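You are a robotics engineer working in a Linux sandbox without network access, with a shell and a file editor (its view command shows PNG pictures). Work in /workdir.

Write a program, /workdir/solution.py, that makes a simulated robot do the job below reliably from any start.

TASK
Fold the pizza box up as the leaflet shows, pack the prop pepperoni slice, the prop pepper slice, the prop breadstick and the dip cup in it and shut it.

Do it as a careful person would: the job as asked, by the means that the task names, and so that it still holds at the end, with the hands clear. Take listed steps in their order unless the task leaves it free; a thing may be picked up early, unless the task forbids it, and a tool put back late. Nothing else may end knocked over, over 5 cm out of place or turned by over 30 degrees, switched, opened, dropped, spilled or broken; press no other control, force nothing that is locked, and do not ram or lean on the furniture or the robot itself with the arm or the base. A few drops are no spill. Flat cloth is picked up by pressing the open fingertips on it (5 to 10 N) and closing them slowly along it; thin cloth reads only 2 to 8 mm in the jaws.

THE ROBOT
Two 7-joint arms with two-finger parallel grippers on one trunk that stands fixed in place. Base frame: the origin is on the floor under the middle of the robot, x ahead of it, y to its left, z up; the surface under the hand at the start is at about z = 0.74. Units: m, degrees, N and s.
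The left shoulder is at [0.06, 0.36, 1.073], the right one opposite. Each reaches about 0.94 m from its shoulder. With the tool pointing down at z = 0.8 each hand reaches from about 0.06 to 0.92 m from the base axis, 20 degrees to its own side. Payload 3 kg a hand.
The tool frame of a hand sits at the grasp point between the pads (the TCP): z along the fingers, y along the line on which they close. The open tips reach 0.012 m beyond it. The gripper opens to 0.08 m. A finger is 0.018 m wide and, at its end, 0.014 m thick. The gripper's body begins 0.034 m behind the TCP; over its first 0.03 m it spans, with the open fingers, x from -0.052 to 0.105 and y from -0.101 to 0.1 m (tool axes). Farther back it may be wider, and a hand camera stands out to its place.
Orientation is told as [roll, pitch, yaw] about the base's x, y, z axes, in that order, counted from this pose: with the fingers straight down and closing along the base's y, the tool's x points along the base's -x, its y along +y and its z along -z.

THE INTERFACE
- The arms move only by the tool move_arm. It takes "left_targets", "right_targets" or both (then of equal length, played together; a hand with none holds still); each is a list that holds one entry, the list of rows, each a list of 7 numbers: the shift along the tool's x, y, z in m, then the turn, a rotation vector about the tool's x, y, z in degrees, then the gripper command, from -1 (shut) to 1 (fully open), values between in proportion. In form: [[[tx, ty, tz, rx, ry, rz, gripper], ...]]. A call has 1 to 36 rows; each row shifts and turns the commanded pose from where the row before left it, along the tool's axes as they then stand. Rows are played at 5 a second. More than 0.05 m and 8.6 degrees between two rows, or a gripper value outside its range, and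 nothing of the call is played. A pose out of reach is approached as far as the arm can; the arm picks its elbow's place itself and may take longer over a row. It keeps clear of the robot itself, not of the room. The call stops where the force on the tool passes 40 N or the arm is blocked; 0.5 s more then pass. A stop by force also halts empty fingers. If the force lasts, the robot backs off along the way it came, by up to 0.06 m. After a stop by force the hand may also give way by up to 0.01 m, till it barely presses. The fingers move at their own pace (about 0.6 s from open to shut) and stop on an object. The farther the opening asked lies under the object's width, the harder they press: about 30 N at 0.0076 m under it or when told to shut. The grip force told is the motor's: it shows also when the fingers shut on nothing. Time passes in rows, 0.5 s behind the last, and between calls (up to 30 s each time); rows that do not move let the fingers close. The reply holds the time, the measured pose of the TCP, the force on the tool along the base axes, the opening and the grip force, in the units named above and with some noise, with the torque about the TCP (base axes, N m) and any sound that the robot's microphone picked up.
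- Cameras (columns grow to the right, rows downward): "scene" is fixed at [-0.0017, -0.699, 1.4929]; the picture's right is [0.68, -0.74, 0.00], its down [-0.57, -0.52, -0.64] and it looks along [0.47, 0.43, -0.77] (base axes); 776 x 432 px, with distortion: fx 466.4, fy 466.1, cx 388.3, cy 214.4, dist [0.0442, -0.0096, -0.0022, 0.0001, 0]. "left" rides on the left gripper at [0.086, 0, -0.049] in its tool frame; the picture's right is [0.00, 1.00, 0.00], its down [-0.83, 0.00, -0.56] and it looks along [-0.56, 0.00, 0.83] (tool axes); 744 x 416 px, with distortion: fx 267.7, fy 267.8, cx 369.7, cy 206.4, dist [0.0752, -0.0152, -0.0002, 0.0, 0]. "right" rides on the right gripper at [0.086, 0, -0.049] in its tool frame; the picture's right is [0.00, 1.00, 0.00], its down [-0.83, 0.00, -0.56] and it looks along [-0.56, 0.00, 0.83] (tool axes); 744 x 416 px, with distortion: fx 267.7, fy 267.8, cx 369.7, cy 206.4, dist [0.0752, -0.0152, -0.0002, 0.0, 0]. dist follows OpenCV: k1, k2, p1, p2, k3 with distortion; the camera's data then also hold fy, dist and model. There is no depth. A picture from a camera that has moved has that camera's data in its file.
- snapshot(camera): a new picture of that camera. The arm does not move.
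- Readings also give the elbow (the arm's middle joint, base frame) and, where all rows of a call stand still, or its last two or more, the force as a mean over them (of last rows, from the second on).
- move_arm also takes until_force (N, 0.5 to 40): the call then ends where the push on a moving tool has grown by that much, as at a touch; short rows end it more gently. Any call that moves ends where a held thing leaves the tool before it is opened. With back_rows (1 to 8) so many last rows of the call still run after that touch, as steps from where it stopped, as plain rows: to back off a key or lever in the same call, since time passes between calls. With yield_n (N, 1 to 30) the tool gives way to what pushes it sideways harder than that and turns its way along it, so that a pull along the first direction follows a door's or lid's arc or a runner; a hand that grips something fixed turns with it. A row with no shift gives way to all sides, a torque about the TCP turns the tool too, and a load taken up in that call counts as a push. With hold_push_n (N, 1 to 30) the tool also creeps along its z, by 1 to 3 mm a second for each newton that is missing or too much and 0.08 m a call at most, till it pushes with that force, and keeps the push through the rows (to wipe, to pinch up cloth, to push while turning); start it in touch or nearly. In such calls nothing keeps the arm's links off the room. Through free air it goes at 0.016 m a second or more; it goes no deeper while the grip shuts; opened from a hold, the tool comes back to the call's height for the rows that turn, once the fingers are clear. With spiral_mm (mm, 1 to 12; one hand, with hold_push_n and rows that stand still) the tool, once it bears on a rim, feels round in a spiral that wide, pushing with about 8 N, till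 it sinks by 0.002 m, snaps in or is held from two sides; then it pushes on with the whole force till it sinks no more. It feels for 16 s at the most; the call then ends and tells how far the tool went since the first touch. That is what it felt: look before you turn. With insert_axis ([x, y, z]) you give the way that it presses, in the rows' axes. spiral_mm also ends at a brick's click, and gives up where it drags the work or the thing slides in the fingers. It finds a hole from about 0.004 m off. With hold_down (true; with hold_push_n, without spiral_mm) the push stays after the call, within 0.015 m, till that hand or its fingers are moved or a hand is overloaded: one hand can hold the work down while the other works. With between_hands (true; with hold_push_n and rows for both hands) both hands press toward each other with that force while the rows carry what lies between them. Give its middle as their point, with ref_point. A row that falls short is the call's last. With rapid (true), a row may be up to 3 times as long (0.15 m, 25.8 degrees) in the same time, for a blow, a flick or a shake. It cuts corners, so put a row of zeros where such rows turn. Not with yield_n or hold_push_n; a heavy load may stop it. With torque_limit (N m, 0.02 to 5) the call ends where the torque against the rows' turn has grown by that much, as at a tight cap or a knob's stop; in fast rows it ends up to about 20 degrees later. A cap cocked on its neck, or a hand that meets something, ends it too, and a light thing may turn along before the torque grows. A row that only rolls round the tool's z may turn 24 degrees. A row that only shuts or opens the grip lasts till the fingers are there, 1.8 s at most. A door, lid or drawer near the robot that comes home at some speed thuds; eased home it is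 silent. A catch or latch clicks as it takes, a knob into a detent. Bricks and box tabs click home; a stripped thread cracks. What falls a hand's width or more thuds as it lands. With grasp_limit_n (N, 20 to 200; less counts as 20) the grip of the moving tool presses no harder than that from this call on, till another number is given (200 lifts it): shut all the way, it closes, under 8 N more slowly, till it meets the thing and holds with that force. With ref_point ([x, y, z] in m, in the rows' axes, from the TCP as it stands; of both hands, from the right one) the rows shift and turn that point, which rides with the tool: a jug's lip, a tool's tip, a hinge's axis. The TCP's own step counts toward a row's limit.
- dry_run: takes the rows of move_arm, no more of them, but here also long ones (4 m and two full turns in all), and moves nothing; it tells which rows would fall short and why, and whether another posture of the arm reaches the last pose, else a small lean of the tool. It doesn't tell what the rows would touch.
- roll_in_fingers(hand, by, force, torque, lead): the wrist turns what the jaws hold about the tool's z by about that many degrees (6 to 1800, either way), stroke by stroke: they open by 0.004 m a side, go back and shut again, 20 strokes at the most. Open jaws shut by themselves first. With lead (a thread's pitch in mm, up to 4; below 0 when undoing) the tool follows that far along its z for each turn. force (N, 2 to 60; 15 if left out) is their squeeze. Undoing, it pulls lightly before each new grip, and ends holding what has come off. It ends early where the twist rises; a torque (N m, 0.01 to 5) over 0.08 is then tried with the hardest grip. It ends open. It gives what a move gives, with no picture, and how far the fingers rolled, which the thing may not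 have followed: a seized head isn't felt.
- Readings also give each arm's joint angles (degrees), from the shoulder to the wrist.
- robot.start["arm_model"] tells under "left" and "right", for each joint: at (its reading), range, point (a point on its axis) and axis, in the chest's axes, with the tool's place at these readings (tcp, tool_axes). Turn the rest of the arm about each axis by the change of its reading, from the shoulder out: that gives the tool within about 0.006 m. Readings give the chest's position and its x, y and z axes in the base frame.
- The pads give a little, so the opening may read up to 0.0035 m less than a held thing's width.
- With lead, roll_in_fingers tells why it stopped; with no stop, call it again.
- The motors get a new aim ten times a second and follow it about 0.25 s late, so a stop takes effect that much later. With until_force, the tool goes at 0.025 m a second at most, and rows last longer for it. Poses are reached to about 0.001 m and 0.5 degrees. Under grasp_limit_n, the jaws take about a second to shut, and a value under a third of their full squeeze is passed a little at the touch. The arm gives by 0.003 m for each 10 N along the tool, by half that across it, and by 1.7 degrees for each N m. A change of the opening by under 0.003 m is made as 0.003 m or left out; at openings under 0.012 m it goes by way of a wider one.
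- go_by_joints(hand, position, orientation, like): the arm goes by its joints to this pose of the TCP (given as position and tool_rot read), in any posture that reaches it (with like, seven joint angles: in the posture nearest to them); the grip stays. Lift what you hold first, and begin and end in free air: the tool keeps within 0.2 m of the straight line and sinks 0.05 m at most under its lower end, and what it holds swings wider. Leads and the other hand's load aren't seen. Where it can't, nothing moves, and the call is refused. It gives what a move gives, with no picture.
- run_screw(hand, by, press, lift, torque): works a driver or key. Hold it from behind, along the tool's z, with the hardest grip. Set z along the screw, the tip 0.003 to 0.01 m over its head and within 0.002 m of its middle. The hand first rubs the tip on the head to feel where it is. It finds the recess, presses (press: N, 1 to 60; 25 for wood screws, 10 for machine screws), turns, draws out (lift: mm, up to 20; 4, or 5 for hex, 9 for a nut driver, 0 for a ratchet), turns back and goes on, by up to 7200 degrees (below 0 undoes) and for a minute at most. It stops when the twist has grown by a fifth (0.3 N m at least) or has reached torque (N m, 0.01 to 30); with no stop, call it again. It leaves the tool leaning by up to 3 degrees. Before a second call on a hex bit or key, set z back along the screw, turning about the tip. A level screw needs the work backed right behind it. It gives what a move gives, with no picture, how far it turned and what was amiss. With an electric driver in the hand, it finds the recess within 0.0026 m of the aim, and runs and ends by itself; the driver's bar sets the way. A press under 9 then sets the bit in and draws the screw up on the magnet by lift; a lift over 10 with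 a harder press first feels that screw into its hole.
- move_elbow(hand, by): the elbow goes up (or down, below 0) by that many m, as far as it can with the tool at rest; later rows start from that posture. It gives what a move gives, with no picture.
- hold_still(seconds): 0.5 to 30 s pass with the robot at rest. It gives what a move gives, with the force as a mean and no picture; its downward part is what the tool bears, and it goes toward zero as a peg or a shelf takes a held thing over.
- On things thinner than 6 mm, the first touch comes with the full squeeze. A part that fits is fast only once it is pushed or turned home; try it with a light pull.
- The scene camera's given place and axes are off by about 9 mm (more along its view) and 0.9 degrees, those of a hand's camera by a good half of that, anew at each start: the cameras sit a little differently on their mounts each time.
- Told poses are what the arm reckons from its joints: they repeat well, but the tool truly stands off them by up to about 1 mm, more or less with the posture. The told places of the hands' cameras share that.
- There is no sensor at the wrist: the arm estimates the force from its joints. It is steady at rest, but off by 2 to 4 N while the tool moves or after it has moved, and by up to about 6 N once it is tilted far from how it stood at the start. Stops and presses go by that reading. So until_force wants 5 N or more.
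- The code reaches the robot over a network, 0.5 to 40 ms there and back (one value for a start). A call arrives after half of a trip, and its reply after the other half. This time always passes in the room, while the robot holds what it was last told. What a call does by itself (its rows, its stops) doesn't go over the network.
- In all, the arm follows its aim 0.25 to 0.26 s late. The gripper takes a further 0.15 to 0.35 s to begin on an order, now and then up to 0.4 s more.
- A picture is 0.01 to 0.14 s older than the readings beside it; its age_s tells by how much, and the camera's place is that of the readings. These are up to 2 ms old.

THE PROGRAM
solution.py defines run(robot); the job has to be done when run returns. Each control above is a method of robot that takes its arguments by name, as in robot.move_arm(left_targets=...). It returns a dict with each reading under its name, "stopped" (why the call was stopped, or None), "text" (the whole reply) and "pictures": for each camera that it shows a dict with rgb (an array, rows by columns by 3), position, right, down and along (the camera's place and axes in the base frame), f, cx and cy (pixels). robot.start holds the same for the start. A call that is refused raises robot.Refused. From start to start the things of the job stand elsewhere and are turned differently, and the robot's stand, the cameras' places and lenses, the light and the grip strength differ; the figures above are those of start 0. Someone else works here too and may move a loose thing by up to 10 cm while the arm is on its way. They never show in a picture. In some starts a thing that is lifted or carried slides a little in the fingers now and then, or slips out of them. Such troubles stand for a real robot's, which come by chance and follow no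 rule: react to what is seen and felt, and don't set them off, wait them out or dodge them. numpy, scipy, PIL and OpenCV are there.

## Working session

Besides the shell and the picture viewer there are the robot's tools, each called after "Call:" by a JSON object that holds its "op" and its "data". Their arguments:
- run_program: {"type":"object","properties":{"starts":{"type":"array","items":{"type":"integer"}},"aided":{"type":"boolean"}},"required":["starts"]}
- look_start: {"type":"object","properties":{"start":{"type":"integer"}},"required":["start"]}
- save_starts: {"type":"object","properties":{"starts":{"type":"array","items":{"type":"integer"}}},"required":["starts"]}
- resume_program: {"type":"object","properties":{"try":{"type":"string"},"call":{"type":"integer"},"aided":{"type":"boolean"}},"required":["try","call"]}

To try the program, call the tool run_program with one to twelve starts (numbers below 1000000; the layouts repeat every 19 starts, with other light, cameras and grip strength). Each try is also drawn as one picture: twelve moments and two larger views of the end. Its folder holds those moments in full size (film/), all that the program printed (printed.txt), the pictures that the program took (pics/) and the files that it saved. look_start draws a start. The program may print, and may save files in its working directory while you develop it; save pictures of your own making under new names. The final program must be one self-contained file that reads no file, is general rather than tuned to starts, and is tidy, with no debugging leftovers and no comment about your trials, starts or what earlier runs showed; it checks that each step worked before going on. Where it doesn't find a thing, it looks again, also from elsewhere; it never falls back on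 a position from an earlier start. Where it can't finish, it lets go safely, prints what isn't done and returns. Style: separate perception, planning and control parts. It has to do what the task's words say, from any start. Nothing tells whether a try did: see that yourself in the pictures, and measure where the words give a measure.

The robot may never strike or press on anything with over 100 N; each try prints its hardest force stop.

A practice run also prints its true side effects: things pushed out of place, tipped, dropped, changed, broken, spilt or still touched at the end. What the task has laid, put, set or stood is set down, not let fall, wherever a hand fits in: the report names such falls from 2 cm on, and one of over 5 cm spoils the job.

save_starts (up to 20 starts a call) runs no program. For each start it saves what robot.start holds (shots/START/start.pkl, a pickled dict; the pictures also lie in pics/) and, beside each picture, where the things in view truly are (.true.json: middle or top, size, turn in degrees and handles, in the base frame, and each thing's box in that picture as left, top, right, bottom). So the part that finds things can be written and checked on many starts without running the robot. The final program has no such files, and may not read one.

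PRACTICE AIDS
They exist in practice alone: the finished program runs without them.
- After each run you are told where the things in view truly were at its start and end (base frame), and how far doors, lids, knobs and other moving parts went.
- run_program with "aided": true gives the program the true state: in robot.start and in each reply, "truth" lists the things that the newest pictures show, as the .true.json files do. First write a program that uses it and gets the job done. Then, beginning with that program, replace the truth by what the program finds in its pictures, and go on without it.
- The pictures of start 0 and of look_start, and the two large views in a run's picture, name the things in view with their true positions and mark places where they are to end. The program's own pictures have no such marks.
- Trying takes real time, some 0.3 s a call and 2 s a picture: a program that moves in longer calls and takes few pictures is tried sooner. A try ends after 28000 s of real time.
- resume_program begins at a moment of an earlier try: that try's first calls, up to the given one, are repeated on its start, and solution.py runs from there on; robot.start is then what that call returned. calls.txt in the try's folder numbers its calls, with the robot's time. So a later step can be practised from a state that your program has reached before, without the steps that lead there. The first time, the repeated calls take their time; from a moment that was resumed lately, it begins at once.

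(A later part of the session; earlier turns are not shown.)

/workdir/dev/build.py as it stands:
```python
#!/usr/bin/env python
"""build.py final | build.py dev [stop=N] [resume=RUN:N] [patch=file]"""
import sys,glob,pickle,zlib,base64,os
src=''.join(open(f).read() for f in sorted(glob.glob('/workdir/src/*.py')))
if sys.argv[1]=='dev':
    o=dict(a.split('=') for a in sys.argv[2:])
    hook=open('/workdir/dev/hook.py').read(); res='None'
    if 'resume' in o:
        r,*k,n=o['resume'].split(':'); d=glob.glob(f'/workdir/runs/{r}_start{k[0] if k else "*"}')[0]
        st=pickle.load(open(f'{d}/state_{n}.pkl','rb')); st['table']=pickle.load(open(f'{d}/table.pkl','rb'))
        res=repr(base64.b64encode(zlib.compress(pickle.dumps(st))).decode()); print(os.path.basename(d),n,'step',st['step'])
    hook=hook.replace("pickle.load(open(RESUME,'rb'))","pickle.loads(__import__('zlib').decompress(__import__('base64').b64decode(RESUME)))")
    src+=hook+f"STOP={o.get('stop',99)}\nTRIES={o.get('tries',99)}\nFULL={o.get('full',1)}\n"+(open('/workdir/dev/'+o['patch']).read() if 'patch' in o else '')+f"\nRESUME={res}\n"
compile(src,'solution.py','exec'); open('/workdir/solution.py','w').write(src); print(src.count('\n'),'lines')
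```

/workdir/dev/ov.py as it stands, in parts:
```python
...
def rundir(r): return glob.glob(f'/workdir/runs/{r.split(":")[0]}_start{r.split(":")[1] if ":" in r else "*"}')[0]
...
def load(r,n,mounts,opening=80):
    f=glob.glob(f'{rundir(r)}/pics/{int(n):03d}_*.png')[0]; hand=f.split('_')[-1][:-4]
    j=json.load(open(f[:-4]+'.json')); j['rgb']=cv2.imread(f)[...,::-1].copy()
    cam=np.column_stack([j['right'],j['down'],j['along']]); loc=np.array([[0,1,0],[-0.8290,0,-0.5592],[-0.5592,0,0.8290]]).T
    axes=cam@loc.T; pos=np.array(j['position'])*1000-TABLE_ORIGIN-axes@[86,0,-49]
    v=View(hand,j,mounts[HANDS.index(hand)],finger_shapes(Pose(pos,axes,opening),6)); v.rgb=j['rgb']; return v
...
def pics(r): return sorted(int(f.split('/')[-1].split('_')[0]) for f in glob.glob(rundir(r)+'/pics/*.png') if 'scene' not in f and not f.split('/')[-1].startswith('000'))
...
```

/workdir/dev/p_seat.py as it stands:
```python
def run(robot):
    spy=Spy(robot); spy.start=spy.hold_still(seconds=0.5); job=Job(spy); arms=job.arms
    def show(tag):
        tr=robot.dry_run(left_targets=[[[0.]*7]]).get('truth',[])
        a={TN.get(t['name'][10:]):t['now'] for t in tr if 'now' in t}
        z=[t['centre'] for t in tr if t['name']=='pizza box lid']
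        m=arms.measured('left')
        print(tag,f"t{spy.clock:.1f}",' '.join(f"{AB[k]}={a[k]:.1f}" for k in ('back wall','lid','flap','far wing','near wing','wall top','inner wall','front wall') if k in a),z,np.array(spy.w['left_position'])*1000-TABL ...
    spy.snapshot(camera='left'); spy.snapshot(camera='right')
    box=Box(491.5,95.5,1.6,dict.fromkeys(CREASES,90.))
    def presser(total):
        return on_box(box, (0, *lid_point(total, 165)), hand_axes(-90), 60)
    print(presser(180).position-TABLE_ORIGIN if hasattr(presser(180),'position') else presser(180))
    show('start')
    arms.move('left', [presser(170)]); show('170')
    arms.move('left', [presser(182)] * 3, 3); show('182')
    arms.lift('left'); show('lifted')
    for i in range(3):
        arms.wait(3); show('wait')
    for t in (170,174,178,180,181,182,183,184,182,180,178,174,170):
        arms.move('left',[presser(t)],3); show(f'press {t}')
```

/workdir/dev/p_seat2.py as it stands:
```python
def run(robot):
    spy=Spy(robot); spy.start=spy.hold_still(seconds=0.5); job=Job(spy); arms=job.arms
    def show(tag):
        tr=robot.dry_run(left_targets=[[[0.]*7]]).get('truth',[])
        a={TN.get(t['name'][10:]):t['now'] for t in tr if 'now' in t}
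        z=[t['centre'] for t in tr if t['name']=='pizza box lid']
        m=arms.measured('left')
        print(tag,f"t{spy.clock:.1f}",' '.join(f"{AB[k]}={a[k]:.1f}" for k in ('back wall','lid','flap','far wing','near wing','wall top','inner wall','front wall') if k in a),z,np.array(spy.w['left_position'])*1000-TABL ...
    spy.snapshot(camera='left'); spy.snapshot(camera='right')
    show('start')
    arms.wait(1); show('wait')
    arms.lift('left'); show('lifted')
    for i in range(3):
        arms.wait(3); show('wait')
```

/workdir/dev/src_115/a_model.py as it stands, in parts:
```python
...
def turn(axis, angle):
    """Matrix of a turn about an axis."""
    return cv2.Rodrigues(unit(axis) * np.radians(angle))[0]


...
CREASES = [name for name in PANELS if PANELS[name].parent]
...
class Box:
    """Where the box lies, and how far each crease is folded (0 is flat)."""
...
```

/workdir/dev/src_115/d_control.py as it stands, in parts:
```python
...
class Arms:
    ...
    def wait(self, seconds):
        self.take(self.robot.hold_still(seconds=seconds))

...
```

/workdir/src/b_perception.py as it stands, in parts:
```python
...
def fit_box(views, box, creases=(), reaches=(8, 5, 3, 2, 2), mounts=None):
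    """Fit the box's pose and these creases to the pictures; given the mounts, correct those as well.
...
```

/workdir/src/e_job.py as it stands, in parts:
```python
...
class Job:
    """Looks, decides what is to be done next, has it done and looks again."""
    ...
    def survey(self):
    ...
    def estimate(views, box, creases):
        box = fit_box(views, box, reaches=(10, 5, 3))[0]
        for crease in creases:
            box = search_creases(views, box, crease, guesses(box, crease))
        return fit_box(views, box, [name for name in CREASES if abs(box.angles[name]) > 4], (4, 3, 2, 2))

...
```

```bash
cd /workdir && python - <<'E'
s=open('/workdir/dev/p_seat.py').read()
a=s.index("    box=Box(491.5")
s=s[:a]+'''    show('start'); print(spy.w['right_position'],spy.w['right_tool_rot'],spy.w['left_tool_rot'],spy.w['right_elbow'],spy.w['left_elbow'])
    for i in range(5):
        arms.wait(3); show('wait')
'''
open('/workdir/dev/p_seat2.py','w').write(s)
E
python dev/build.py dev full=0 patch=p_seat2.py; sed -n 51,54p src/e_job.py; grep -n "def views_from" -A8 src/*.py;  grep -n "def viewing_poses" -A14 src/*.py
```

```text
2201 lines
    def views_from(self, poses):
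        self.hands.go(poses, self.box or Box(0, 0, 0))
        return [self.arms.view(hand) for hand in poses]

src/e_job.py:51:    def views_from(self, poses):
src/e_job.py-52-        self.hands.go(poses, self.box or Box(0, 0, 0))
src/e_job.py-53-        return [self.arms.view(hand) for hand in poses]
src/e_job.py-54-
src/e_job.py-55-    def notice(self, views, wanted='', grid=Grid((550, 50), 560, 1.5)):
src/e_job.py-56-        """Take note of the props not yet packed that the views show; is the wanted one among them?
src/e_job.py-57-
src/e_job.py-58-        It may lie against another or, if it is a slice, face down.
src/e_job.py-59-        """
src/c_planning.py:99:def viewing_poses(box):
src/c_planning.py-100-    """Poses from which the two cameras show the whole box."""
src/c_planning.py-101-    lid_is_up = box.angles['back wall'] > 15
src/c_planning.py-102-    return {'left': on_box(box, (-80, 140, 228), hand_axes(0), OPEN),
src/c_planning.py-103-            'right': on_box(box, (-80, -380, 280) if lid_is_up else (-80, -260, 228), hand_axes(0), OPEN)}
src/c_planning.py-104-
src/c_planning.py-105-
src/c_planning.py-106-def end_on_poses(box):
src/c_planning.py-107-    """Poses from which the cameras look along the tray and have its ears face on."""
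src/c_planning.py-108-    return {hand: on_box(box, (0, 150 * OUTWARD[hand], 200), hand_axes(-90 * OUTWARD[hand]), OPEN) for hand in HANDS}
src/c_planning.py-109-
src/c_planning.py-110-
src/c_planning.py-111-def tray_view(box):
src/c_planning.py-112-    return {**viewing_poses(box), 'left': on_box(box, (0, 0, HOVER), hand_axes(-90), OPEN)}
src/c_planning.py-113-
```

Call:
{"op": "resume_program", "data": {"try": "118_start164", "call": 537, "aided": true}}

```text
start 164: the program ran to its end; ended at 1022 s after 14 calls; force stops 0; side effects: none; picture: runs/122_start164/film.png
truly, at the start (base frame, m): pizza box middle [0.569, -0.284, 0.741], turned 141.0 degrees; prop pepperoni slice middle [0.519, 0.084, 0.751], turned 74.0 degrees; pizza box inside top [0.568, -0.286, 0.743], turned 141.0 degrees; prop pepper slice middle [0.689, -0.009, 0.751], turned -73.0 degrees; prop breadstick middle [0.794, 0.099, 0.751], turned -15.0 degrees; dip cup middle [0.591, 0.23, 0.753], turned -57.0 degrees; pizza box back wall middle [0.492, -0.379, 0.741], turned to -0.0 degrees (shut 90.0, open 0.0); pizza box left side middle [0.66, -0.358, 0.741], turned to 0.0 degrees (shut 90.0, open 0.0); pizza box right side middle [0.477, -0.211, 0.741], turned to 0.0 degrees (shut 90.0, open 0.0); pizza box left back ear middle [0.584, -0.452, 0.741], turned to 0.0 degrees (shut 90.0, open 0.0); pizza box right back ear middle [0.401, -0.306, 0.741], turned to 0.0 degrees (shut 90.0, open 0.0); pizza box front wall middle [0.645, -0.189, 0.741], turned to -0.0 degrees (shut 90.0, open 0.0); pizza box wall top middle [0.663, -0.166, 0.741], turned to -0.0 degrees (shut 90.0, open 0.0); pizza box lid middle [0.419, -0.471, 0.741], turned to 0.0 degrees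 (shut 90.0, open 0.0); pizza box left front ear middle [0.737, -0.262, 0.741], turned to -0.0 degrees (shut 90.0, open 0.0); pizza box right front ear middle [0.554, -0.115, 0.741], turned to -0.0 degrees (shut 90.0, open 0.0)
truly, at the end (base frame, m): pizza box middle [0.492, 0.095, 0.741], turned -178.0 degrees; pizza box wall top middle [0.489, 0.189, 0.793], turned to 85.4 degrees (shut 90.0, open 0.0); pizza box lid flap middle [0.489, 0.181, 0.774], turned to 87.8 degrees (shut 90.0, open 0.0); pizza box front wall middle [0.489, 0.192, 0.767], turned to 89.5 degrees (shut 90.0, open 0.0); pizza box inner wall middle [0.489, 0.185, 0.768], turned to 93.8 degrees (shut 90.0, open 0.0); pizza box lid middle [0.492, 0.088, 0.794], turned to 91.8 degrees (shut 90.0, open 0.0); pizza box right lid wing middle [0.407, 0.089, 0.774], turned to 95.9 degrees (shut 90.0, open 0.0); pizza box right side middle [0.4, 0.093, 0.767], turned to 89.5 degrees (shut 90.0, open 0.0); pizza box left side middle [0.584, 0.098, 0.767], turned to 89.5 degrees (shut 90.0, open 0.0); pizza box back wall middle [0.495, -0.002, 0.767], turned to 87.5 degrees (shut 90.0, open 0.0); pizza box right back ear middle [0.432, 0.0, 0.767], turned to 89.4 degrees (shut 90.0, open 0.0)
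truly, parts that move: pizza box back wall turns from 90 (shut) to 0 (open) degrees: -0 at the start, -0 to 90 on the way, 87.5 at the end; pizza box left side turns from 90 (shut) to 0 (open) degrees: 0 at the start, 0 to 89.5 on the way, 89.5 at the end; pizza box right side turns from 90 (shut) to 0 (open) degrees: 0 at the start, 0 to 89.5 on the way, 89.5 at the end; pizza box left back ear turns from 90 (shut) to 0 (open) degrees: 0 at the start, 0 to 0 on the way, 0 at the end; pizza box right back ear turns from 90 (shut) to 0 (open) degrees: 0 at the start, 0 to 89.6 on the way, 89.4 at the end; pizza box front wall turns from 90 (shut) to 0 (open) degrees: -0 at the start, -0 to 89.5 on the way, 89.5 at the end; pizza box wall top turns from 90 (shut) to 0 (open) degrees: -0 at the start, -0 to 85.4 on the way, 85.4 at the end; pizza box lid turns from 90 (shut) to 0 (open) degrees: 0 at the start, 0 to 92.1 on the way, 91.8 at the end
start t1004.5 Bk=87.5 Lid=91.8 Fl=87.8 NW=95.9 Top=85.4 In=93.8 Fr=89.5 [[0.492, 0.088, 0.794]] [486.9 235.  141.4] [2.6, 0.4, 1.4]
[0.4243, -0.2871, 1.0319] [0.2, 0.2, 2.0] [0.0, 0.1, -88.0] [-0.0171, -0.3753, 1.3901] [0.1549, 0.3311, 1.384]
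wait t1008.0 Bk=87.5 Lid=91.8 Fl=87.8 NW=95.9 Top=85.4 In=93.8 Fr=89.5 [[0.492, 0.088, 0.794]] [486.9 235.  141.4] [2.5, 0.2, 1.3]
wait t1011.5 Bk=87.5 Lid=91.8 Fl=87.8 NW=95.9 Top=85.4 In=93.8 Fr=89.5 [[0.492, 0.088, 0.794]] [486.9 235.  141.4] [2.4, 0.4, 1.3]
wait t1015.0 Bk=87.5 Lid=91.8 Fl=87.8 NW=95.9 Top=85.4 In=93.8 Fr=89.5 [[0.492, 0.088, 0.794]] [486.9 235.  141.4] [2.4, 0.2, 1.3]
wait t1018.5 Bk=87.5 Lid=91.8 Fl=87.8 NW=95.9 Top=85.4 In=93.8 Fr=89.5 [[0.492, 0.088, 0.794]] [486.9 235.  141.4] [2.5, 0.3, 1.3]
wait t1022.0 Bk=87.5 Lid=91.8 Fl=87.8 NW=95.9 Top=85.4 In=93.8 Fr=89.5 [[0.492, 0.088, 0.794]] [486.9 235.  141.4] [2.6, 0.2, 1.1]
```

Call:
{"op": "resume_program", "data": {"try": "118_start164", "call": 535, "aided": true}}

```text
start 164: the program ran to its end; ended at 1020 s after 14 calls; force stops 0; side effects: none; picture: runs/123_start164/film.png
truly, at the start (base frame, m): pizza box middle [0.569, -0.284, 0.741], turned 141.0 degrees; prop pepperoni slice middle [0.519, 0.084, 0.751], turned 74.0 degrees; pizza box inside top [0.568, -0.286, 0.743], turned 141.0 degrees; prop pepper slice middle [0.689, -0.009, 0.751], turned -73.0 degrees; prop breadstick middle [0.794, 0.099, 0.751], turned -15.0 degrees; dip cup middle [0.591, 0.23, 0.753], turned -57.0 degrees; pizza box back wall middle [0.492, -0.379, 0.741], turned to -0.0 degrees (shut 90.0, open 0.0); pizza box left side middle [0.66, -0.358, 0.741], turned to 0.0 degrees (shut 90.0, open 0.0); pizza box right side middle [0.477, -0.211, 0.741], turned to 0.0 degrees (shut 90.0, open 0.0); pizza box left back ear middle [0.584, -0.452, 0.741], turned to 0.0 degrees (shut 90.0, open 0.0); pizza box right back ear middle [0.401, -0.306, 0.741], turned to 0.0 degrees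 (shut 90.0, open 0.0); pizza box front wall middle [0.645, -0.189, 0.741], turned to -0.0 degrees (shut 90.0, open 0.0); pizza box wall top middle [0.663, -0.166, 0.741], turned to -0.0 degrees (shut 90.0, open 0.0); pizza box lid middle [0.419, -0.471, 0.741], turned to 0.0 degrees (shut 90.0, open 0.0); pizza box left front ear middle [0.737, -0.262, 0.741], turned to -0.0 degrees (shut 90.0, open 0.0); pizza box right front ear middle [0.554, -0.115, 0.741], turned to -0.0 degrees (shut 90.0, open 0.0)
truly, at the end (base frame, m): pizza box wall top middle [0.489, 0.189, 0.793], turned to 85.4 degrees (shut 90.0, open 0.0); pizza box lid flap middle [0.489, 0.181, 0.774], turned to 87.8 degrees (shut 90.0, open 0.0); pizza box inner wall middle [0.489, 0.185, 0.768], turned to 93.8 degrees (shut 90.0, open 0.0); pizza box lid middle [0.492, 0.088, 0.794], turned to 91.8 degrees (shut 90.0, open 0.0); pizza box front wall middle [0.489, 0.192, 0.767], turned to 89.5 degrees (shut 90.0, open 0.0); pizza box right lid wing middle [0.407, 0.089, 0.774], turned to 95.9 degrees (shut 90.0, open 0.0); pizza box left lid wing middle [0.577, 0.095, 0.774], turned to 94.2 degrees (shut 90.0, open 0.0); pizza box right side middle [0.4, 0.093, 0.767], turned to 89.5 degrees (shut 90.0, open 0.0); pizza box left side middle [0.584, 0.098, 0.767], turned to 89.5 degrees (shut 90.0, open 0.0); pizza box back wall middle [0.495, -0.002, 0.767], turned to 87.5 degrees (shut 90.0, open 0.0); pizza box right back ear middle [0.432, 0.0, 0.767], turned to 89.4 degrees (shut 90.0, open 0.0)
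truly, parts that move: pizza box back wall turns from 90 (shut) to 0 (open) degrees: -0 at the start, -0 to 90 on the way, 87.5 at the end; pizza box left side turns from 90 (shut) to 0 (open) degrees: 0 at the start, 0 to 89.5 on the way, 89.5 at the end; pizza box right side turns from 90 (shut) to 0 (open) degrees: 0 at the start, 0 to 89.5 on the way, 89.5 at the end; pizza box left back ear turns from 90 (shut) to 0 (open) degrees: 0 at the start, 0 to 0 on the way, 0 at the end; pizza box right back ear turns from 90 (shut) to 0 (open) degrees: 0 at the start, 0 to 89.6 on the way, 89.4 at the end; pizza box front wall turns from 90 (shut) to 0 (open) degrees: -0 at the start, -0 to 89.5 on the way, 89.5 at the end; pizza box wall top turns from 90 (shut) to 0 (open) degrees: -0 at the start, -0 to 85.4 on the way, 85.4 at the end; pizza box lid turns from 90 (shut) to 0 (open) degrees: 0 at the start, 0 to 92.1 on the way, 91.8 at the end
start t1002.7 Bk=87.5 Lid=91.8 Fl=87.8 FW=94.2 NW=95.9 Top=85.4 In=93.8 Fr=89.5 [[0.492, 0.088, 0.794]] [489.9 163.3 141.5] [0.9, -0.2, 0.7]
[0.4241, -0.2874, 1.0319] [-0.1, -0.2, 1.9] [0.0, 0.1, -88.0] [-0.0181, -0.3753, 1.3901] [0.1681, 0.3101, 1.3769]
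wait t1006.2 Bk=87.5 Lid=91.8 Fl=87.8 FW=94.2 NW=95.9 Top=85.4 In=93.8 Fr=89.5 [[0.492, 0.088, 0.794]] [489.9 163.3 141.5] [0.7, -0.3, 0.8]
wait t1009.7 Bk=87.5 Lid=91.8 Fl=87.8 FW=94.2 NW=95.9 Top=85.4 In=93.8 Fr=89.5 [[0.492, 0.088, 0.794]] [489.9 163.3 141.5] [0.6, -0.3, 0.5]
wait t1013.2 Bk=87.5 Lid=91.8 Fl=87.8 FW=94.2 NW=95.9 Top=85.4 In=93.8 Fr=89.5 [[0.492, 0.088, 0.794]] [489.9 163.3 141.5] [0.8, -0.3, 0.5]
wait t1016.7 Bk=87.5 Lid=91.8 Fl=87.8 FW=94.2 NW=95.9 Top=85.4 In=93.8 Fr=89.5 [[0.492, 0.088, 0.794]] [489.9 163.3 141.5] [0.9, -0.3, 0.4]
wait t1020.2 Bk=87.5 Lid=91.8 Fl=87.8 FW=94.2 NW=95.9 Top=85.4 In=93.8 Fr=89.5 [[0.492, 0.088, 0.794]] [489.8 163.3 141.4] [0.7, -0.3, 0.5]
```

```bash
cd /workdir && sed -n 1,186p src/d_control.py
```

```text
# ======================================================================================
# Control
# ======================================================================================

class Arms:
    """Moves the hands along paths of poses, and keeps their readings."""

    def __init__(self, robot):
        self.robot, self.reading = robot, robot.start
        self.command = {hand: self.measured(hand) for hand in HANDS}
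        self.mounts = np.zeros((len(HANDS), 6))
        self.clicks = 0

    def measured(self, hand):
        axes = Rotation.from_euler('xyz', self.reading[f'{hand}_tool_rot'], degrees=True).as_matrix() @ DOWN
        return Pose(np.array(self.reading[f'{hand}_position']) * 1000 - TABLE_ORIGIN, axes,
                    self.reading[f'{hand}_gripper_width'] * 1000)

    def support(self, hand):
        """The upward force on a hand."""
        return self.reading[f'{hand}_force'][2]

    def sync(self, hand):
        """Count the next moves from where the hand is measured to be. For free air only."""
        self.command[hand] = self.measured(hand)._replace(opening=self.command[hand].opening)

    def view(self, hand):
        picture = self.robot.snapshot(camera=hand)['pictures'][hand]
        return View(hand, picture, self.mounts[HANDS.index(hand)], finger_shapes(self.measured(hand), 6))

    def rows(self, hand, path, step, swing):
        """The rows that take a hand along a path, and the pose in which they leave it."""
        at, rows, path = self.command[hand], [], list(path)
        while path:
            goal = path.pop(0)
            if goal.opening is None:
                goal = goal._replace(opening=at.opening)
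            yaws = hand_yaw(hand, at.axes), hand_yaw(hand, goal.axes)
            if abs(yaws[0] - yaws[1]) > 120:
                path.insert(0, goal)
                goal = Pose((at.position + goal.position) / 2, hand_axes(np.mean(yaws)), goal.opening)
            shift = goal.position - at.position
            spin = Rotation.from_matrix(at.axes.T @ goal.axes).as_rotvec(degrees=True)
            count = max(1, int(np.ceil(max(np.linalg.norm(shift) / step, np.linalg.norm(spin) / swing) - 1e-6)))
            for done in range(count):
                axes = at.axes @ Rotation.from_rotvec(spin * done / count, degrees=True).as_matrix()
                rows.append([*(shift @ axes / count / 1000), *(spin / count), np.clip(goal.opening / 40 - 1, -1, 1)])
            at = goal
        return rows, at

    def move_both(self, paths, step=45.0, swing=8.0, **options):
        """Play a path for each hand named; raises Setback where a hand is stopped or falls short."""
        plans = {hand: self.rows(hand, path, step, swing) for hand, path in paths.items()}
        length = max(len(rows) for rows, _ in plans.values())
        for rows, _ in plans.values():
            rows += [[0.0] * 6 + rows[-1][6:]] * (length - len(rows))
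        for first in range(0, length, 36):
            targets = {f'{hand}_targets': [np.array(rows[first:first + 36]).tolist()]
                       for hand, (rows, _) in plans.items()}
            try:
                self.take(self.robot.move_arm(**targets, **options))
            except self.robot.Refused as refusal:
                self.halt({})
                raise Setback(f'a move was refused: {refusal}') from refusal
            if self.reading['stopped'] or 'out of reach' in self.reading['text']:
                self.halt({hand: (rows[first][6] + 1) * 40 for hand, (rows, _) in plans.items()})
                raise Setback(self.reading['stopped'] or 'a pose was out of reach')
        self.command.update({hand: end for hand, (_, end) in plans.items()})

    def halt(self, openings):
        for hand in HANDS:
            self.command[hand] = self.measured(hand)._replace(opening=openings.get(hand, self.command[hand].opening))

    def take(self, reading):
        self.reading = reading
        self.clicks += sum(line.count('click') for line in reading['text'].splitlines() if 'heard' in line)

    def move(self, hand, path, step=45.0, swing=8.0, **options):
        self.move_both({hand: path}, step, swing, **options)

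    def touch(self, hand, path, step, force=6):
        """Follow a path until the hand meets something."""
        try:
            self.move(hand, path, step, until_force=force)
        except Setback:
            if not self.reading['stopped'] or self.lost_load():
                raise

    def knead(self, hand, pose, repeats=3):
        """Ease the fingers to a pose on card that gives way in jerks, which may stop them or seem a lost load."""
        for tries_left in (2, 1, 0):
            try:
                self.move(hand, [pose] * repeats, 6, 5)
                return
            except Setback:
                if self.lost_load():
                    return
                if not tries_left:
                    raise

    def lost_load(self):
        return 'left the tool' in str(self.reading['stopped'])

    def swing(self, hand, pose):
        """Go to an upright pose by the joints, in a plain posture. For free air only."""
        try:
            self.take(self.robot.go_by_joints(
                hand=hand, position=((pose.position + TABLE_ORIGIN) / 1000).tolist(),
                orientation=Rotation.from_matrix(pose.axes @ DOWN).as_euler('xyz', degrees=True).tolist(),
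                like=plain_posture(hand, pose)))
        except self.robot.Refused:
            pass
        self.sync(hand)

    def is_twisted(self, hand):
        """Have the upper arm and the forearm rolled out of the plain posture, as they do by and by?"""
        joints = self.reading[f'{hand}_joint angles']
        return max(abs(joints[2]), abs(joints[4])) > 20

    def grip(self, hand, opening, rows=4, **options):
        """Set the fingers with the hand at rest; returns the opening they reach."""
        self.move(hand, [self.command[hand]._replace(opening=opening)] * rows, **options)
        return self.measured(hand).opening

    def wait(self, seconds):
        self.take(self.robot.hold_still(seconds=seconds))

    def lift(self, hand, height=HOVER):
        """Take the load off a hand and raise it straight up."""
        self.move(hand, [shifted(self.measured(hand), 4 * Z)._replace(opening=None),
                         hovering(self.command[hand], height)])


CREASE_SET = 10         # seconds for which a fold is held, so that the crease takes it
FIRM, GENTLE = 200, 20  # limits of the grip


class Hands:
    """The things the hands can do. Each starts and ends with the hands above the work."""

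    def __init__(self, arms):
        self.arms, self.table = arms, None
        self.pressing = {}      # by hand: the shift that takes it off the panel it bends
        self.holding = {}       # by hand: the opening that lets go of the wall it grips
        self.laden = {}         # by hand: the grasp with which it took the prop it carries

    # --- Getting about

    def go(self, poses, box):
        """Bring both hands to poses of their own: first up, then apart, then over."""
        arms, apart = self.arms, {}
        poses = {hand: at_ease(hand, pose) for hand, pose in poses.items()}
        for hand, goal in poses.items():
            at, out = hovering(arms.command[hand], overhead(box)), OUTWARD[hand] * box.axes[:, 1]
            further = max(0, (goal.position - at.position) @ out)
            apart[hand] = [at] + [at_ease(hand, upright(hand, shifted(at, by * out)))
                                  for by in (min(further, 100), further)]
        try:
            for stage in (slice(0, 1), slice(1, 3)):
                arms.move_both({hand: path[stage] for hand, path in apart.items()})
            arms.move_both({hand: [goal, goal] for hand, goal in poses.items()})
            astray = [hand for hand in poses if arms.is_twisted(hand)]
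        except Setback:
            self.back_off()
            astray = poses
        for hand in astray:
            arms.swing(hand, poses[hand])

    def line_up(self, box, poses):
        """Turn each hand to the yaw of its pose well out on its own side of it, at hovering height."""
        beside = {}
        for hand, pose in poses.items():
            v = OUTWARD[hand] * box.from_table(pose.position)[1]
            out = max(120, (140 if hand == 'left' else 260) - v) * OUTWARD[hand] * box.axes[:, 1]
            beside[hand] = [at_ease(hand, upright(hand, shifted(hovering(pose, 150), out)))]
        self.arms.move_both(beside)

    def make_way(self, hand, path):
        """Take the other hand out to its own side if this one's path comes near it."""
        other = HANDS[1 - HANDS.index(hand)]
        y = self.arms.command[other].position[1]
        if min(OUTWARD[other] * (y - pose.position[1]) for pose in path) < 350:
            self.arms.move(other, [Pose(np.array([400, OUTWARD[other] * 540, 300]), hand_axes(0), None)])
```

```bash
cd /workdir && python dev/build.py final && cmp solution.py dev/final_117.py && echo restored; cat dev/ov.py; cat runs/118_start198/printed.txt; grep -v -E "^[0-9]+ [0-9.]+ s (move_arm|snapshot|hold_still|go_by_joints|dry_run)$" runs/118_start209/calls.txt | head; grep -v -E "^[0-9]+ [0-9.]+ s (move_arm|snapshot|hold_still|go_by_joints|dry_run)$" runs/118_start198/calls.txt | head
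```

```text
2082 lines
restored
"""ov.py RUN STATE pic... : load views, helper for overlays"""
import sys,glob,json,pickle,cv2,numpy as np
G={}
exec(''.join(open(f).read() for f in sorted(glob.glob('/workdir/src/*.py'))),G); globals().update({k:v for k,v in G.items() if not k.startswith('__')})
np.set_printoptions(precision=1,suppress=True,linewidth=200)
def rundir(r): return glob.glob(f'/workdir/runs/{r.split(":")[0]}_start{r.split(":")[1] if ":" in r else "*"}')[0]
def state(r,n):
    st=pickle.load(open(f'{rundir(r)}/state_{n}.pkl','rb')); st['box']=Box(*st['pose'],st['angles']); return st
def table(r):
    t=Table.__new__(Table); t.__dict__.update(pickle.load(open(f'{rundir(r)}/table.pkl','rb'))); t.grid=Grid((550,-100),800,4.0); return t
def load(r,n,mounts,opening=80):
    f=glob.glob(f'{rundir(r)}/pics/{int(n):03d}_*.png')[0]; hand=f.split('_')[-1][:-4]
    j=json.load(open(f[:-4]+'.json')); j['rgb']=cv2.imread(f)[...,::-1].copy()
    cam=np.column_stack([j['right'],j['down'],j['along']]); loc=np.array([[0,1,0],[-0.8290,0,-0.5592],[-0.5592,0,0.8290]]).T
    axes=cam@loc.T; pos=np.array(j['position'])*1000-TABLE_ORIGIN-axes@[86,0,-49]
    v=View(hand,j,mounts[HANDS.index(hand)],finger_shapes(Pose(pos,axes,opening),6)); v.rgb=j['rgb']; return v
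def overlay(v,box,scale=3,crop=None,reach=2.5):
    im=cv2.resize(v.rgb[...,::-1],None,fx=scale,fy=scale,interpolation=cv2.INTER_CUBIC)
    e=EDGES.visible(v,box)
    if e:
        off,found=measure_edges(v,e,reach)
        for p,f,o in zip(e.pixels,found,off): cv2.circle(im,tuple(np.int32((p+0.5)*scale)),1,(0,200,0) if f and abs(o)<1.3 else (0,0,255),-1)
        if crop is None:
            lo,hi=e.pixels.min(0)-12,e.pixels.max(0)+12; crop=(*np.maximum(lo,0),*hi)
    if crop is not None:
        a=np.int32(np.array(crop)*scale); im=im[a[1]:a[3],a[0]:a[2]]
    return im
def save(ims,f='/workdir/v/a.png',w=1500):
    h=max(i.shape[0] for i in ims); im=np.hstack([cv2.copyMakeBorder(i,0,h-i.shape[0],0,4,0) for i in ims])
    if im.shape[1]>w: im=cv2.resize(im,None,fx=w/im.shape[1],fy=w/im.shape[1],interpolation=cv2.INTER_AREA)
    cv2.imwrite(f,im)
def pics(r): return sorted(int(f.split('/')[-1].split('_')[0]) for f in glob.glob(rundir(r)+'/pics/*.png') if 'scene' not in f and not f.split('/')[-1].startswith('000'))
def survey(r):
    m=np.zeros((2,6)); views=[load(r,n,m,0 if i<2 else 80) for i,n in enumerate(pics(r)[:6])]
    box=search_box(views,Box(550,-150,0),400,range(-180,180,6)); box,share=fit_box(views,box,reaches=(16,10,6,4,3,2),mounts=m)
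    return m,box,Table(views,box),views
bring the box to its place: stopped in row 11 (right hand): the force on the tool passed its limit at 40 N (the readings are from after the stop); the commanded pose is now the measured one
fetch the props: stopped in row 12 (left hand): the held thing left the tool; the commanded pose is now the measured one
pack the pepperoni slice: stopped in row 4 (left hand): the held thing left the tool; the commanded pose is now the measured one
The box is folded, packed and shut.
```

```bash
cd /workdir && sed -n 71,98p src/e_job.py; sed -n 14,29p src/e_job.py; sed -n 313,316p src/e_job.py; cat > dev/t_lid.py <<'E'
import sys; sys.path.insert(0,'/workdir/dev')
from ov import *
from multiprocessing import Pool
def one(r):
    m,box0,tb,_=survey(r); p=pics(r); out=[]
    for a,b in ((-5,-4),(-2,-1)):
        views=[load(r,p[a],m),load(r,p[b],m)]
        ang=dict.fromkeys(CREASES,90.); ang['lid']=92
        j=json.load(open(glob.glob(f'{rundir(r)}/pics/{p[-2]:03d}_*.json')[0]))
        yaw=np.degrees(np.arctan2(j['along'][1],j['along'][0])); c=np.array(j['position'][:2])*1000-turn(Z,yaw)[:2,:2]@[-166,140]
        box=fit_box(views,Box(*c,yaw,ang),reaches=(10,6,4))[0]
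        box,share=Job.estimate(views,box,['back wall'])
        out.append(f"{box.angles['back wall']:.1f}+{box.angles['lid']:.1f}={box.angles['back wall']+box.angles['lid']:.1f} q{share:.2f}")
    return r,out
rs=[d.split('/')[-1].replace('_start',':') for d in sorted(glob.glob('/workdir/runs/11[78]_start*'))]
with Pool(4) as P:
    for r,o in P.imap(one,rs): print(r,*o,flush=True)
E
nproc; timeout 550 python dev/t_lid.py
```

```text
    def survey(self):
        views = []
        for wide in (0, 1, -0.6):
            for poses in survey_poses(wide):
                views += self.views_from(poses)
            box = search_box(views[-6:], Box(550, -150, 0), 400, range(-180, 180, 6))
            self.arms.mounts[:] = 0
            box, share = fit_box(views, box, reaches=(16, 10, 6, 4, 3, 2), mounts=self.arms.mounts)
            if share > 0.55:
                self.box, self.table = box, Table(views, box)
                self.hands.table = self.table
                self.places = working_places(self.table)
                self.notice(views)
                if len(self.props) == len(KINDS):
                    return
            views = views if share > 0.55 else []
        raise Unfinished('the blank or a prop is nowhere to be seen')

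    def calibrate(self):
        views = [view for poses in calibration_poses(self.box) + [viewing_poses(self.box)]
                 for view in self.views_from(poses)]
        mounts = self.arms.mounts.copy()
        box, share = fit_box(views, self.box, reaches=(8, 5, 3, 2, 2), mounts=self.arms.mounts)
        if share < 0.65:
            self.arms.mounts[:] = mounts
            raise Setback('the close views of the blank do not agree')
        self.box = box

def guesses(box, crease):
    """The states of the panels beyond a crease among which a look chooses."""
    ears = [name for name in EARS if PANELS[name].parent == crease]
    if ears and max(box.angles[ear] for ear in ears) < 20:
        return [{crease: a, **dict.fromkeys(ears, -bent)} for a in range(0, 100, 3) for bent in (0, 6, 12, 17)
                if a > 60 or not bent]
    if crease == 'front wall':
        return [dict(zip(FRONT, (a, *shape))) for a in range(0, 100, 4) for shape in FRONT_SHAPES]
    if crease == 'back wall':
        return [{'back wall': min(90, 0.78 * total) + d, 'lid': total - min(90, 0.78 * total) - d}
                for total in range(0, 188, 2) for d in (-20, -10, 0) if min(90, 0.78 * total) + d >= 0]
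    return [{crease: a} for a in range(-18 if crease in EARS else 0, 130, 3)]


class Job:
    """Looks, decides what is to be done next, has it done and looks again."""
    def lid_angle(self):
        return self.box.angles['back wall'] + self.box.angles['lid']

    def raise_lid(self):
2
117:190 90.0+92.9=182.9 q0.89 90.3+92.4=182.6 q0.84
117:191 86.6+92.8=179.4 q0.92 86.4+91.2=177.6 q0.81
117:192 89.3+92.7=182.0 q0.82 89.4+92.7=182.1 q0.84
117:195 88.6+90.9=179.5 q0.85 88.8+94.5=183.3 q0.82
117:196 87.2+91.7=179.0 q0.92 87.6+95.0=182.6 q0.86
117:197 87.7+91.5=179.2 q0.88 87.5+94.4=182.0 q0.85
117:199 89.2+93.2=182.4 q0.91 89.2+93.4=182.6 q0.88
117:200 87.1+94.6=181.7 q0.85 87.8+94.7=182.5 q0.83
117:202 87.6+91.0=178.7 q0.84 87.1+95.3=182.3 q0.77
117:204 88.2+94.2=182.4 q0.90 88.3+94.1=182.4 q0.88
117:206 88.8+93.7=182.5 q0.92 88.7+93.3=182.0 q0.90
117:208 87.4+91.4=178.9 q0.86 87.9+94.2=182.1 q0.84
118:164 89.7+92.9=182.6 q0.88 87.7+91.8=179.5 q0.85
118:183 89.6+93.9=183.5 q0.88 89.5+93.3=182.8 q0.91
118:193 91.2+91.5=182.7 q0.75 91.3+91.2=182.5 q0.79
118:194 88.2+90.9=179.1 q0.85 88.7+93.4=182.1 q0.80
118:198 89.1+92.9=182.1 q0.88 89.5+92.5=182.0 q0.84
118:201 88.5+92.1=180.7 q0.87 88.7+93.5=182.2 q0.84
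118:203 86.6+95.2=181.9 q0.84 86.5+92.2=178.7 q0.80
118:205 87.7+94.5=182.2 q0.74 87.7+94.7=182.5 q0.71
118:207 89.2+92.9=182.2 q0.89 89.3+92.9=182.2 q0.94
118:209 88.7+93.8=182.5 q0.85 89.0+93.1=182.0 q0.84
118:214 86.8+92.1=178.9 q0.84 86.2+90.5=176.7 q0.66
118:221 85.7+93.3=179.0 q0.91 85.6+93.1=178.7 q0.77
```

```bash
cd /workdir && python - <<'E'
import sys; sys.path.insert(0,'/workdir/dev')
from ov import *
tiles=[]
for r in ('117:191','118:203','118:214','118:221','118:164','118:207'):
    v=load(r,pics(r)[-2],np.zeros((2,6)))
    im=cv2.resize(v.rgb[70:310,60:380,::-1],None,fx=1.5,fy=1.5,interpolation=cv2.INTER_CUBIC)
    cv2.putText(im,r,(5,22),0,0.8,(0,0,255),2); tiles.append(im)
cv2.imwrite('/workdir/v/a.png',np.vstack([np.hstack(tiles[i:i+3]) for i in (0,3)]))
E
```

```text
(no output)
```

View /workdir/v/a.png

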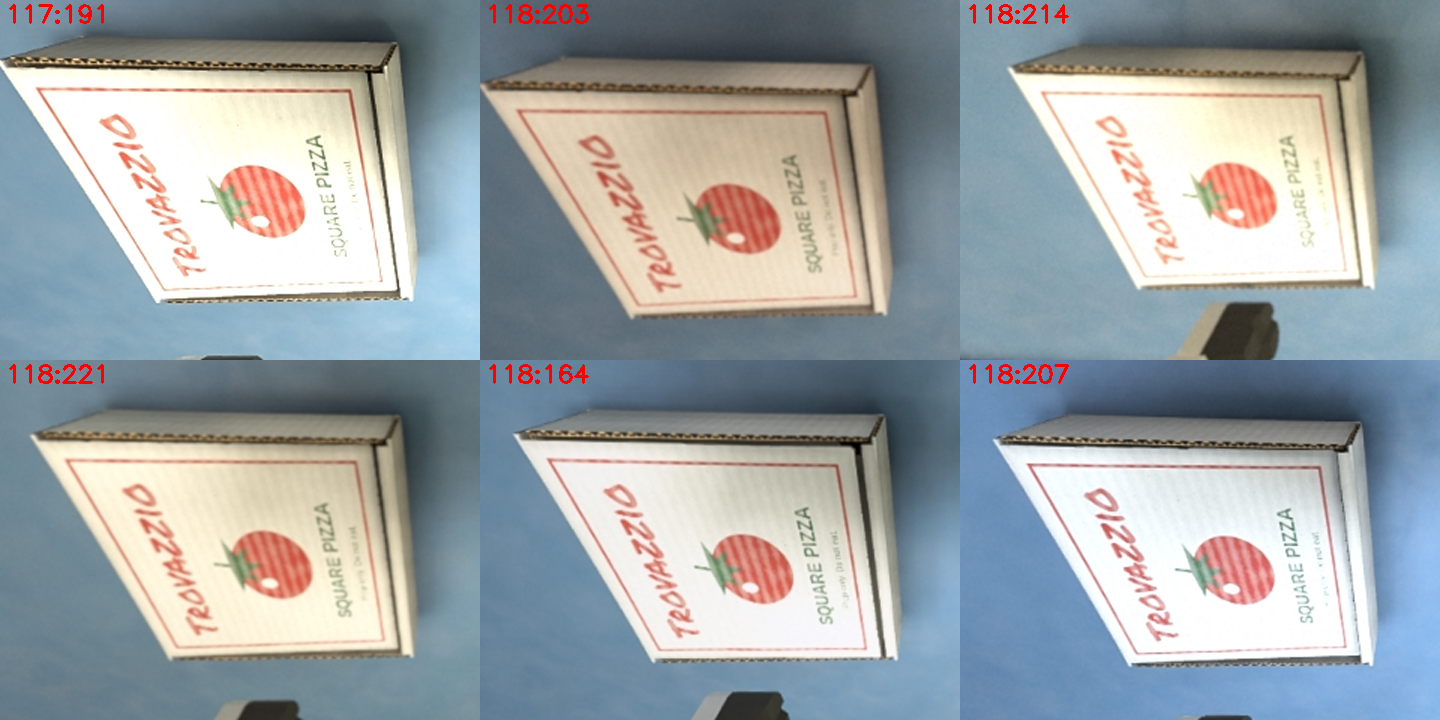

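```bash
cd /workdir && python - <<'E'
import difflib
def seq(r):
    L=[l.split() for l in open(f'runs/{r}/calls.txt') if l[0].isdigit()]
    t=[float(l[1]) for l in L]
    return [(int(l[0]),l[3],round(t[i]-(t[i-1] if i else 0),1),t[i]) for i,l in enumerate(L)]
a,b=seq('117_start190'),seq('118_start209')
print(len(a),len(b))
key=lambda s:[(x[1],round(x[2]/1.0)) if x[1]!='snapshot' else (x[1],) for x in s]
for op,i1,i2,j1,j2 in difflib.SequenceMatcher(None,key(a),key(b),autojunk=False).get_opcodes():
    if op!='equal' and ((i2-i1)!=(j2-j1) or any(abs(x[2]-y[2])>0.5 for x,y in zip(a[i1:i2],b[j1:j2]))):
        print(op,[(x[0],x[1][:4],x[2]) for x in a[i1:i2]][:8],'->',[(x[0],x[1][:4],x[2]) for x in b[j1:j2]][:8], 't',b[min(j1,len(b)-1)][3])
E
grep -n "def push_blank\|def drag\|def shove\|def push\|def bring\|def slide" src/*.py; sed -n 221,246p src/e_job.py
```

```text
526 540
insert [] -> [(41, 'move', 2.6)] t 60.4
insert [] -> [(45, 'move', 4.1), (46, 'snap', 0.1)] t 70.2
delete [(45, 'move', 4.7), (46, 'snap', 0.0), (47, 'move', 1.4)] -> [] t 72.1
replace [(58, 'move', 2.3), (59, 'go_b', 2.2)] -> [(58, 'move', 3.9)] t 93.7
delete [(76, 'move', 2.9)] -> [] t 122.0
insert [] -> [(76, 'move', 1.1)] t 123.1
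replace [(80, 'move', 5.8)] -> [(79, 'move', 5.0)] t 129.5
insert [] -> [(84, 'move', 2.2)] t 138.2
delete [(86, 'move', 3.9)] -> [] t 141.3
insert [] -> [(91, 'move', 1.5), (92, 'move', 5.3)] t 147.6
insert [] -> [(94, 'move', 2.3), (95, 'move', 1.9), (96, 'move', 0.7), (97, 'move', 0.9), (98, 'move', 3.2), (99, 'snap', 0.0), (100, 'snap', 0.0)] t 156.0
insert [] -> [(102, 'move', 2.2), (103, 'move', 1.2), (104, 'snap', 0.0), (105, 'move', 2.1), (106, 'move', 5.1)] t 168.4
insert [] -> [(111, 'move', 1.5), (112, 'move', 3.0), (113, 'snap', 0.0), (114, 'snap', 0.0), (115, 'move', 1.9), (116, 'move', 1.9), (117, 'snap', 0.0)] t 184.1
insert [] -> [(120, 'move', 0.7), (121, 'move', 2.4), (122, 'move', 1.5), (123, 'move', 0.7), (124, 'move', 1.3), (125, 'move', 1.9)] t 196.2
replace [(107, 'move', 4.1)] -> [(133, 'move', 4.8)] t 216.6
delete [(114, 'snap', 0.0), (115, 'snap', 0.0), (116, 'move', 2.6), (117, 'move', 1.9), (118, 'snap', 0.0), (119, 'move', 1.3), (120, 'move', 4.6), (121, 'move', 0.9)] -> [] t 225.9
insert [] -> [(150, 'go_b', 1.5)] t 235.7
delete [(142, 'go_b', 1.3)] -> [] t 240.3
replace [(187, 'move', 1.1)] -> [(200, 'move', 1.9)] t 321.4
delete [(190, 'move', 1.1), (191, 'move', 2.4), (192, 'move', 3.6)] -> [] t 325.7
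replace [(209, 'move', 3.6)] -> [(219, 'move', 2.8)] t 367.7
insert [] -> [(225, 'move', 1.9)] t 375.1
replace [(218, 'move', 2.7), (219, 'hold', 10.5)] -> [(229, 'hold', 10.6)] t 393.0
insert [] -> [(260, 'move', 3.7), (261, 'move', 5.4), (262, 'move', 1.9)] t 463.5
delete [(251, 'move', 2.8), (252, 'move', 1.9), (253, 'move', 1.9)] -> [] t 475.5
insert [] -> [(306, 'move', 2.0), (307, 'hold', 2.0), (308, 'move', 1.1), (309, 'hold', 2.0), (310, 'move', 1.3), (311, 'move', 1.3), (312, 'move', 1.4), (313, 'move', 1.3)] t 550.4
insert [] -> [(340, 'go_b', 2.1)] t 601.6
replace [(328, 'move', 3.1)] -> [(347, 'move', 2.3)] t 610.3
insert [] -> [(365, 'move', 2.1)] t 653.6
delete [(347, 'move', 3.3), (348, 'go_b', 1.5)] -> [] t 656.7
replace [(351, 'move', 7.0)] -> [(369, 'move', 6.0)] t 662.8
replace [(357, 'move', 1.3)] -> [(375, 'move', 1.9)] t 670.2
delete [(371, 'move', 1.5)] -> [] t 708.8
replace [(373, 'move', 2.5)] -> [(390, 'move', 0.7), (391, 'move', 3.3)] t 709.5
delete [(375, 'go_b', 1.8)] -> [] t 718.5
replace [(384, 'move', 3.0)] -> [(401, 'move', 2.3)] t 731.1
replace [(389, 'move', 2.5), (390, 'move', 1.2), (391, 'move', 2.1), (392, 'move', 2.5)] -> [(406, 'move', 2.6)] t 739.4
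replace [(395, 'move', 2.1)] -> [(409, 'move', 2.9)] t 747.2
replace [(418, 'move', 2.0)] -> [(432, 'move', 1.4)] t 815.1
delete [(457, 'go_b', 1.3)] -> [] t 886.8
insert [] -> [(488, 'go_b', 1.3)] t 920.2
replace [(496, 'move', 2.2)] -> [(510, 'move', 1.4)] t 961.9
insert [] -> [(526, 'move', 2.1)] t 999.5
delete [(513, 'move', 3.8)] -> [] t 1004.4
src/c_planning.py:161:def pushed(box, spot, length):
src/c_planning.py:170:def push_path(box, spot, length, yaw, lean):
src/d_control.py:230:    def push(self, hand, path, box):
src/d_control.py:257:    def drag(self, box, name, goal):
src/d_control.py:431:        def pusher(total, reach=45):
src/e_job.py:226:        def bring(_):
src/e_job.py:360:        def bring_over(_):
    def keep_place(self):
        """Clear the working room, and bring the box to its place if it is not there."""
        def is_there():
            return np.all(np.abs(self.box.pose - goal) < [14, 18, 4])

        def bring(_):
            self.clear_room()
            if self.stands('near wall'):
                self.hands.drag(self.box, 'front wall' if self.front_state() == 'rolled' else 'near wall', goal)
                self.box = self.box.moved_to(goal)
                return
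            scene = self.box, goal, self.table, self.props.values()
            push = plan_push(*scene, failed) or plan_push(*scene)
            if push is None:
                raise Unfinished('the blank cannot be pushed to where both hands reach it')
            failed.append((push.hand, push.spot))
            self.hands.push(push.hand, push.path, self.box)
            failed.pop()
            self.box = push.result

        goal, failed = self.places_ahead()[0], []
        self.clear_room()
        self.achieve('bring the box to its place', is_there, bring, tries=12)

    # --- The steps
```

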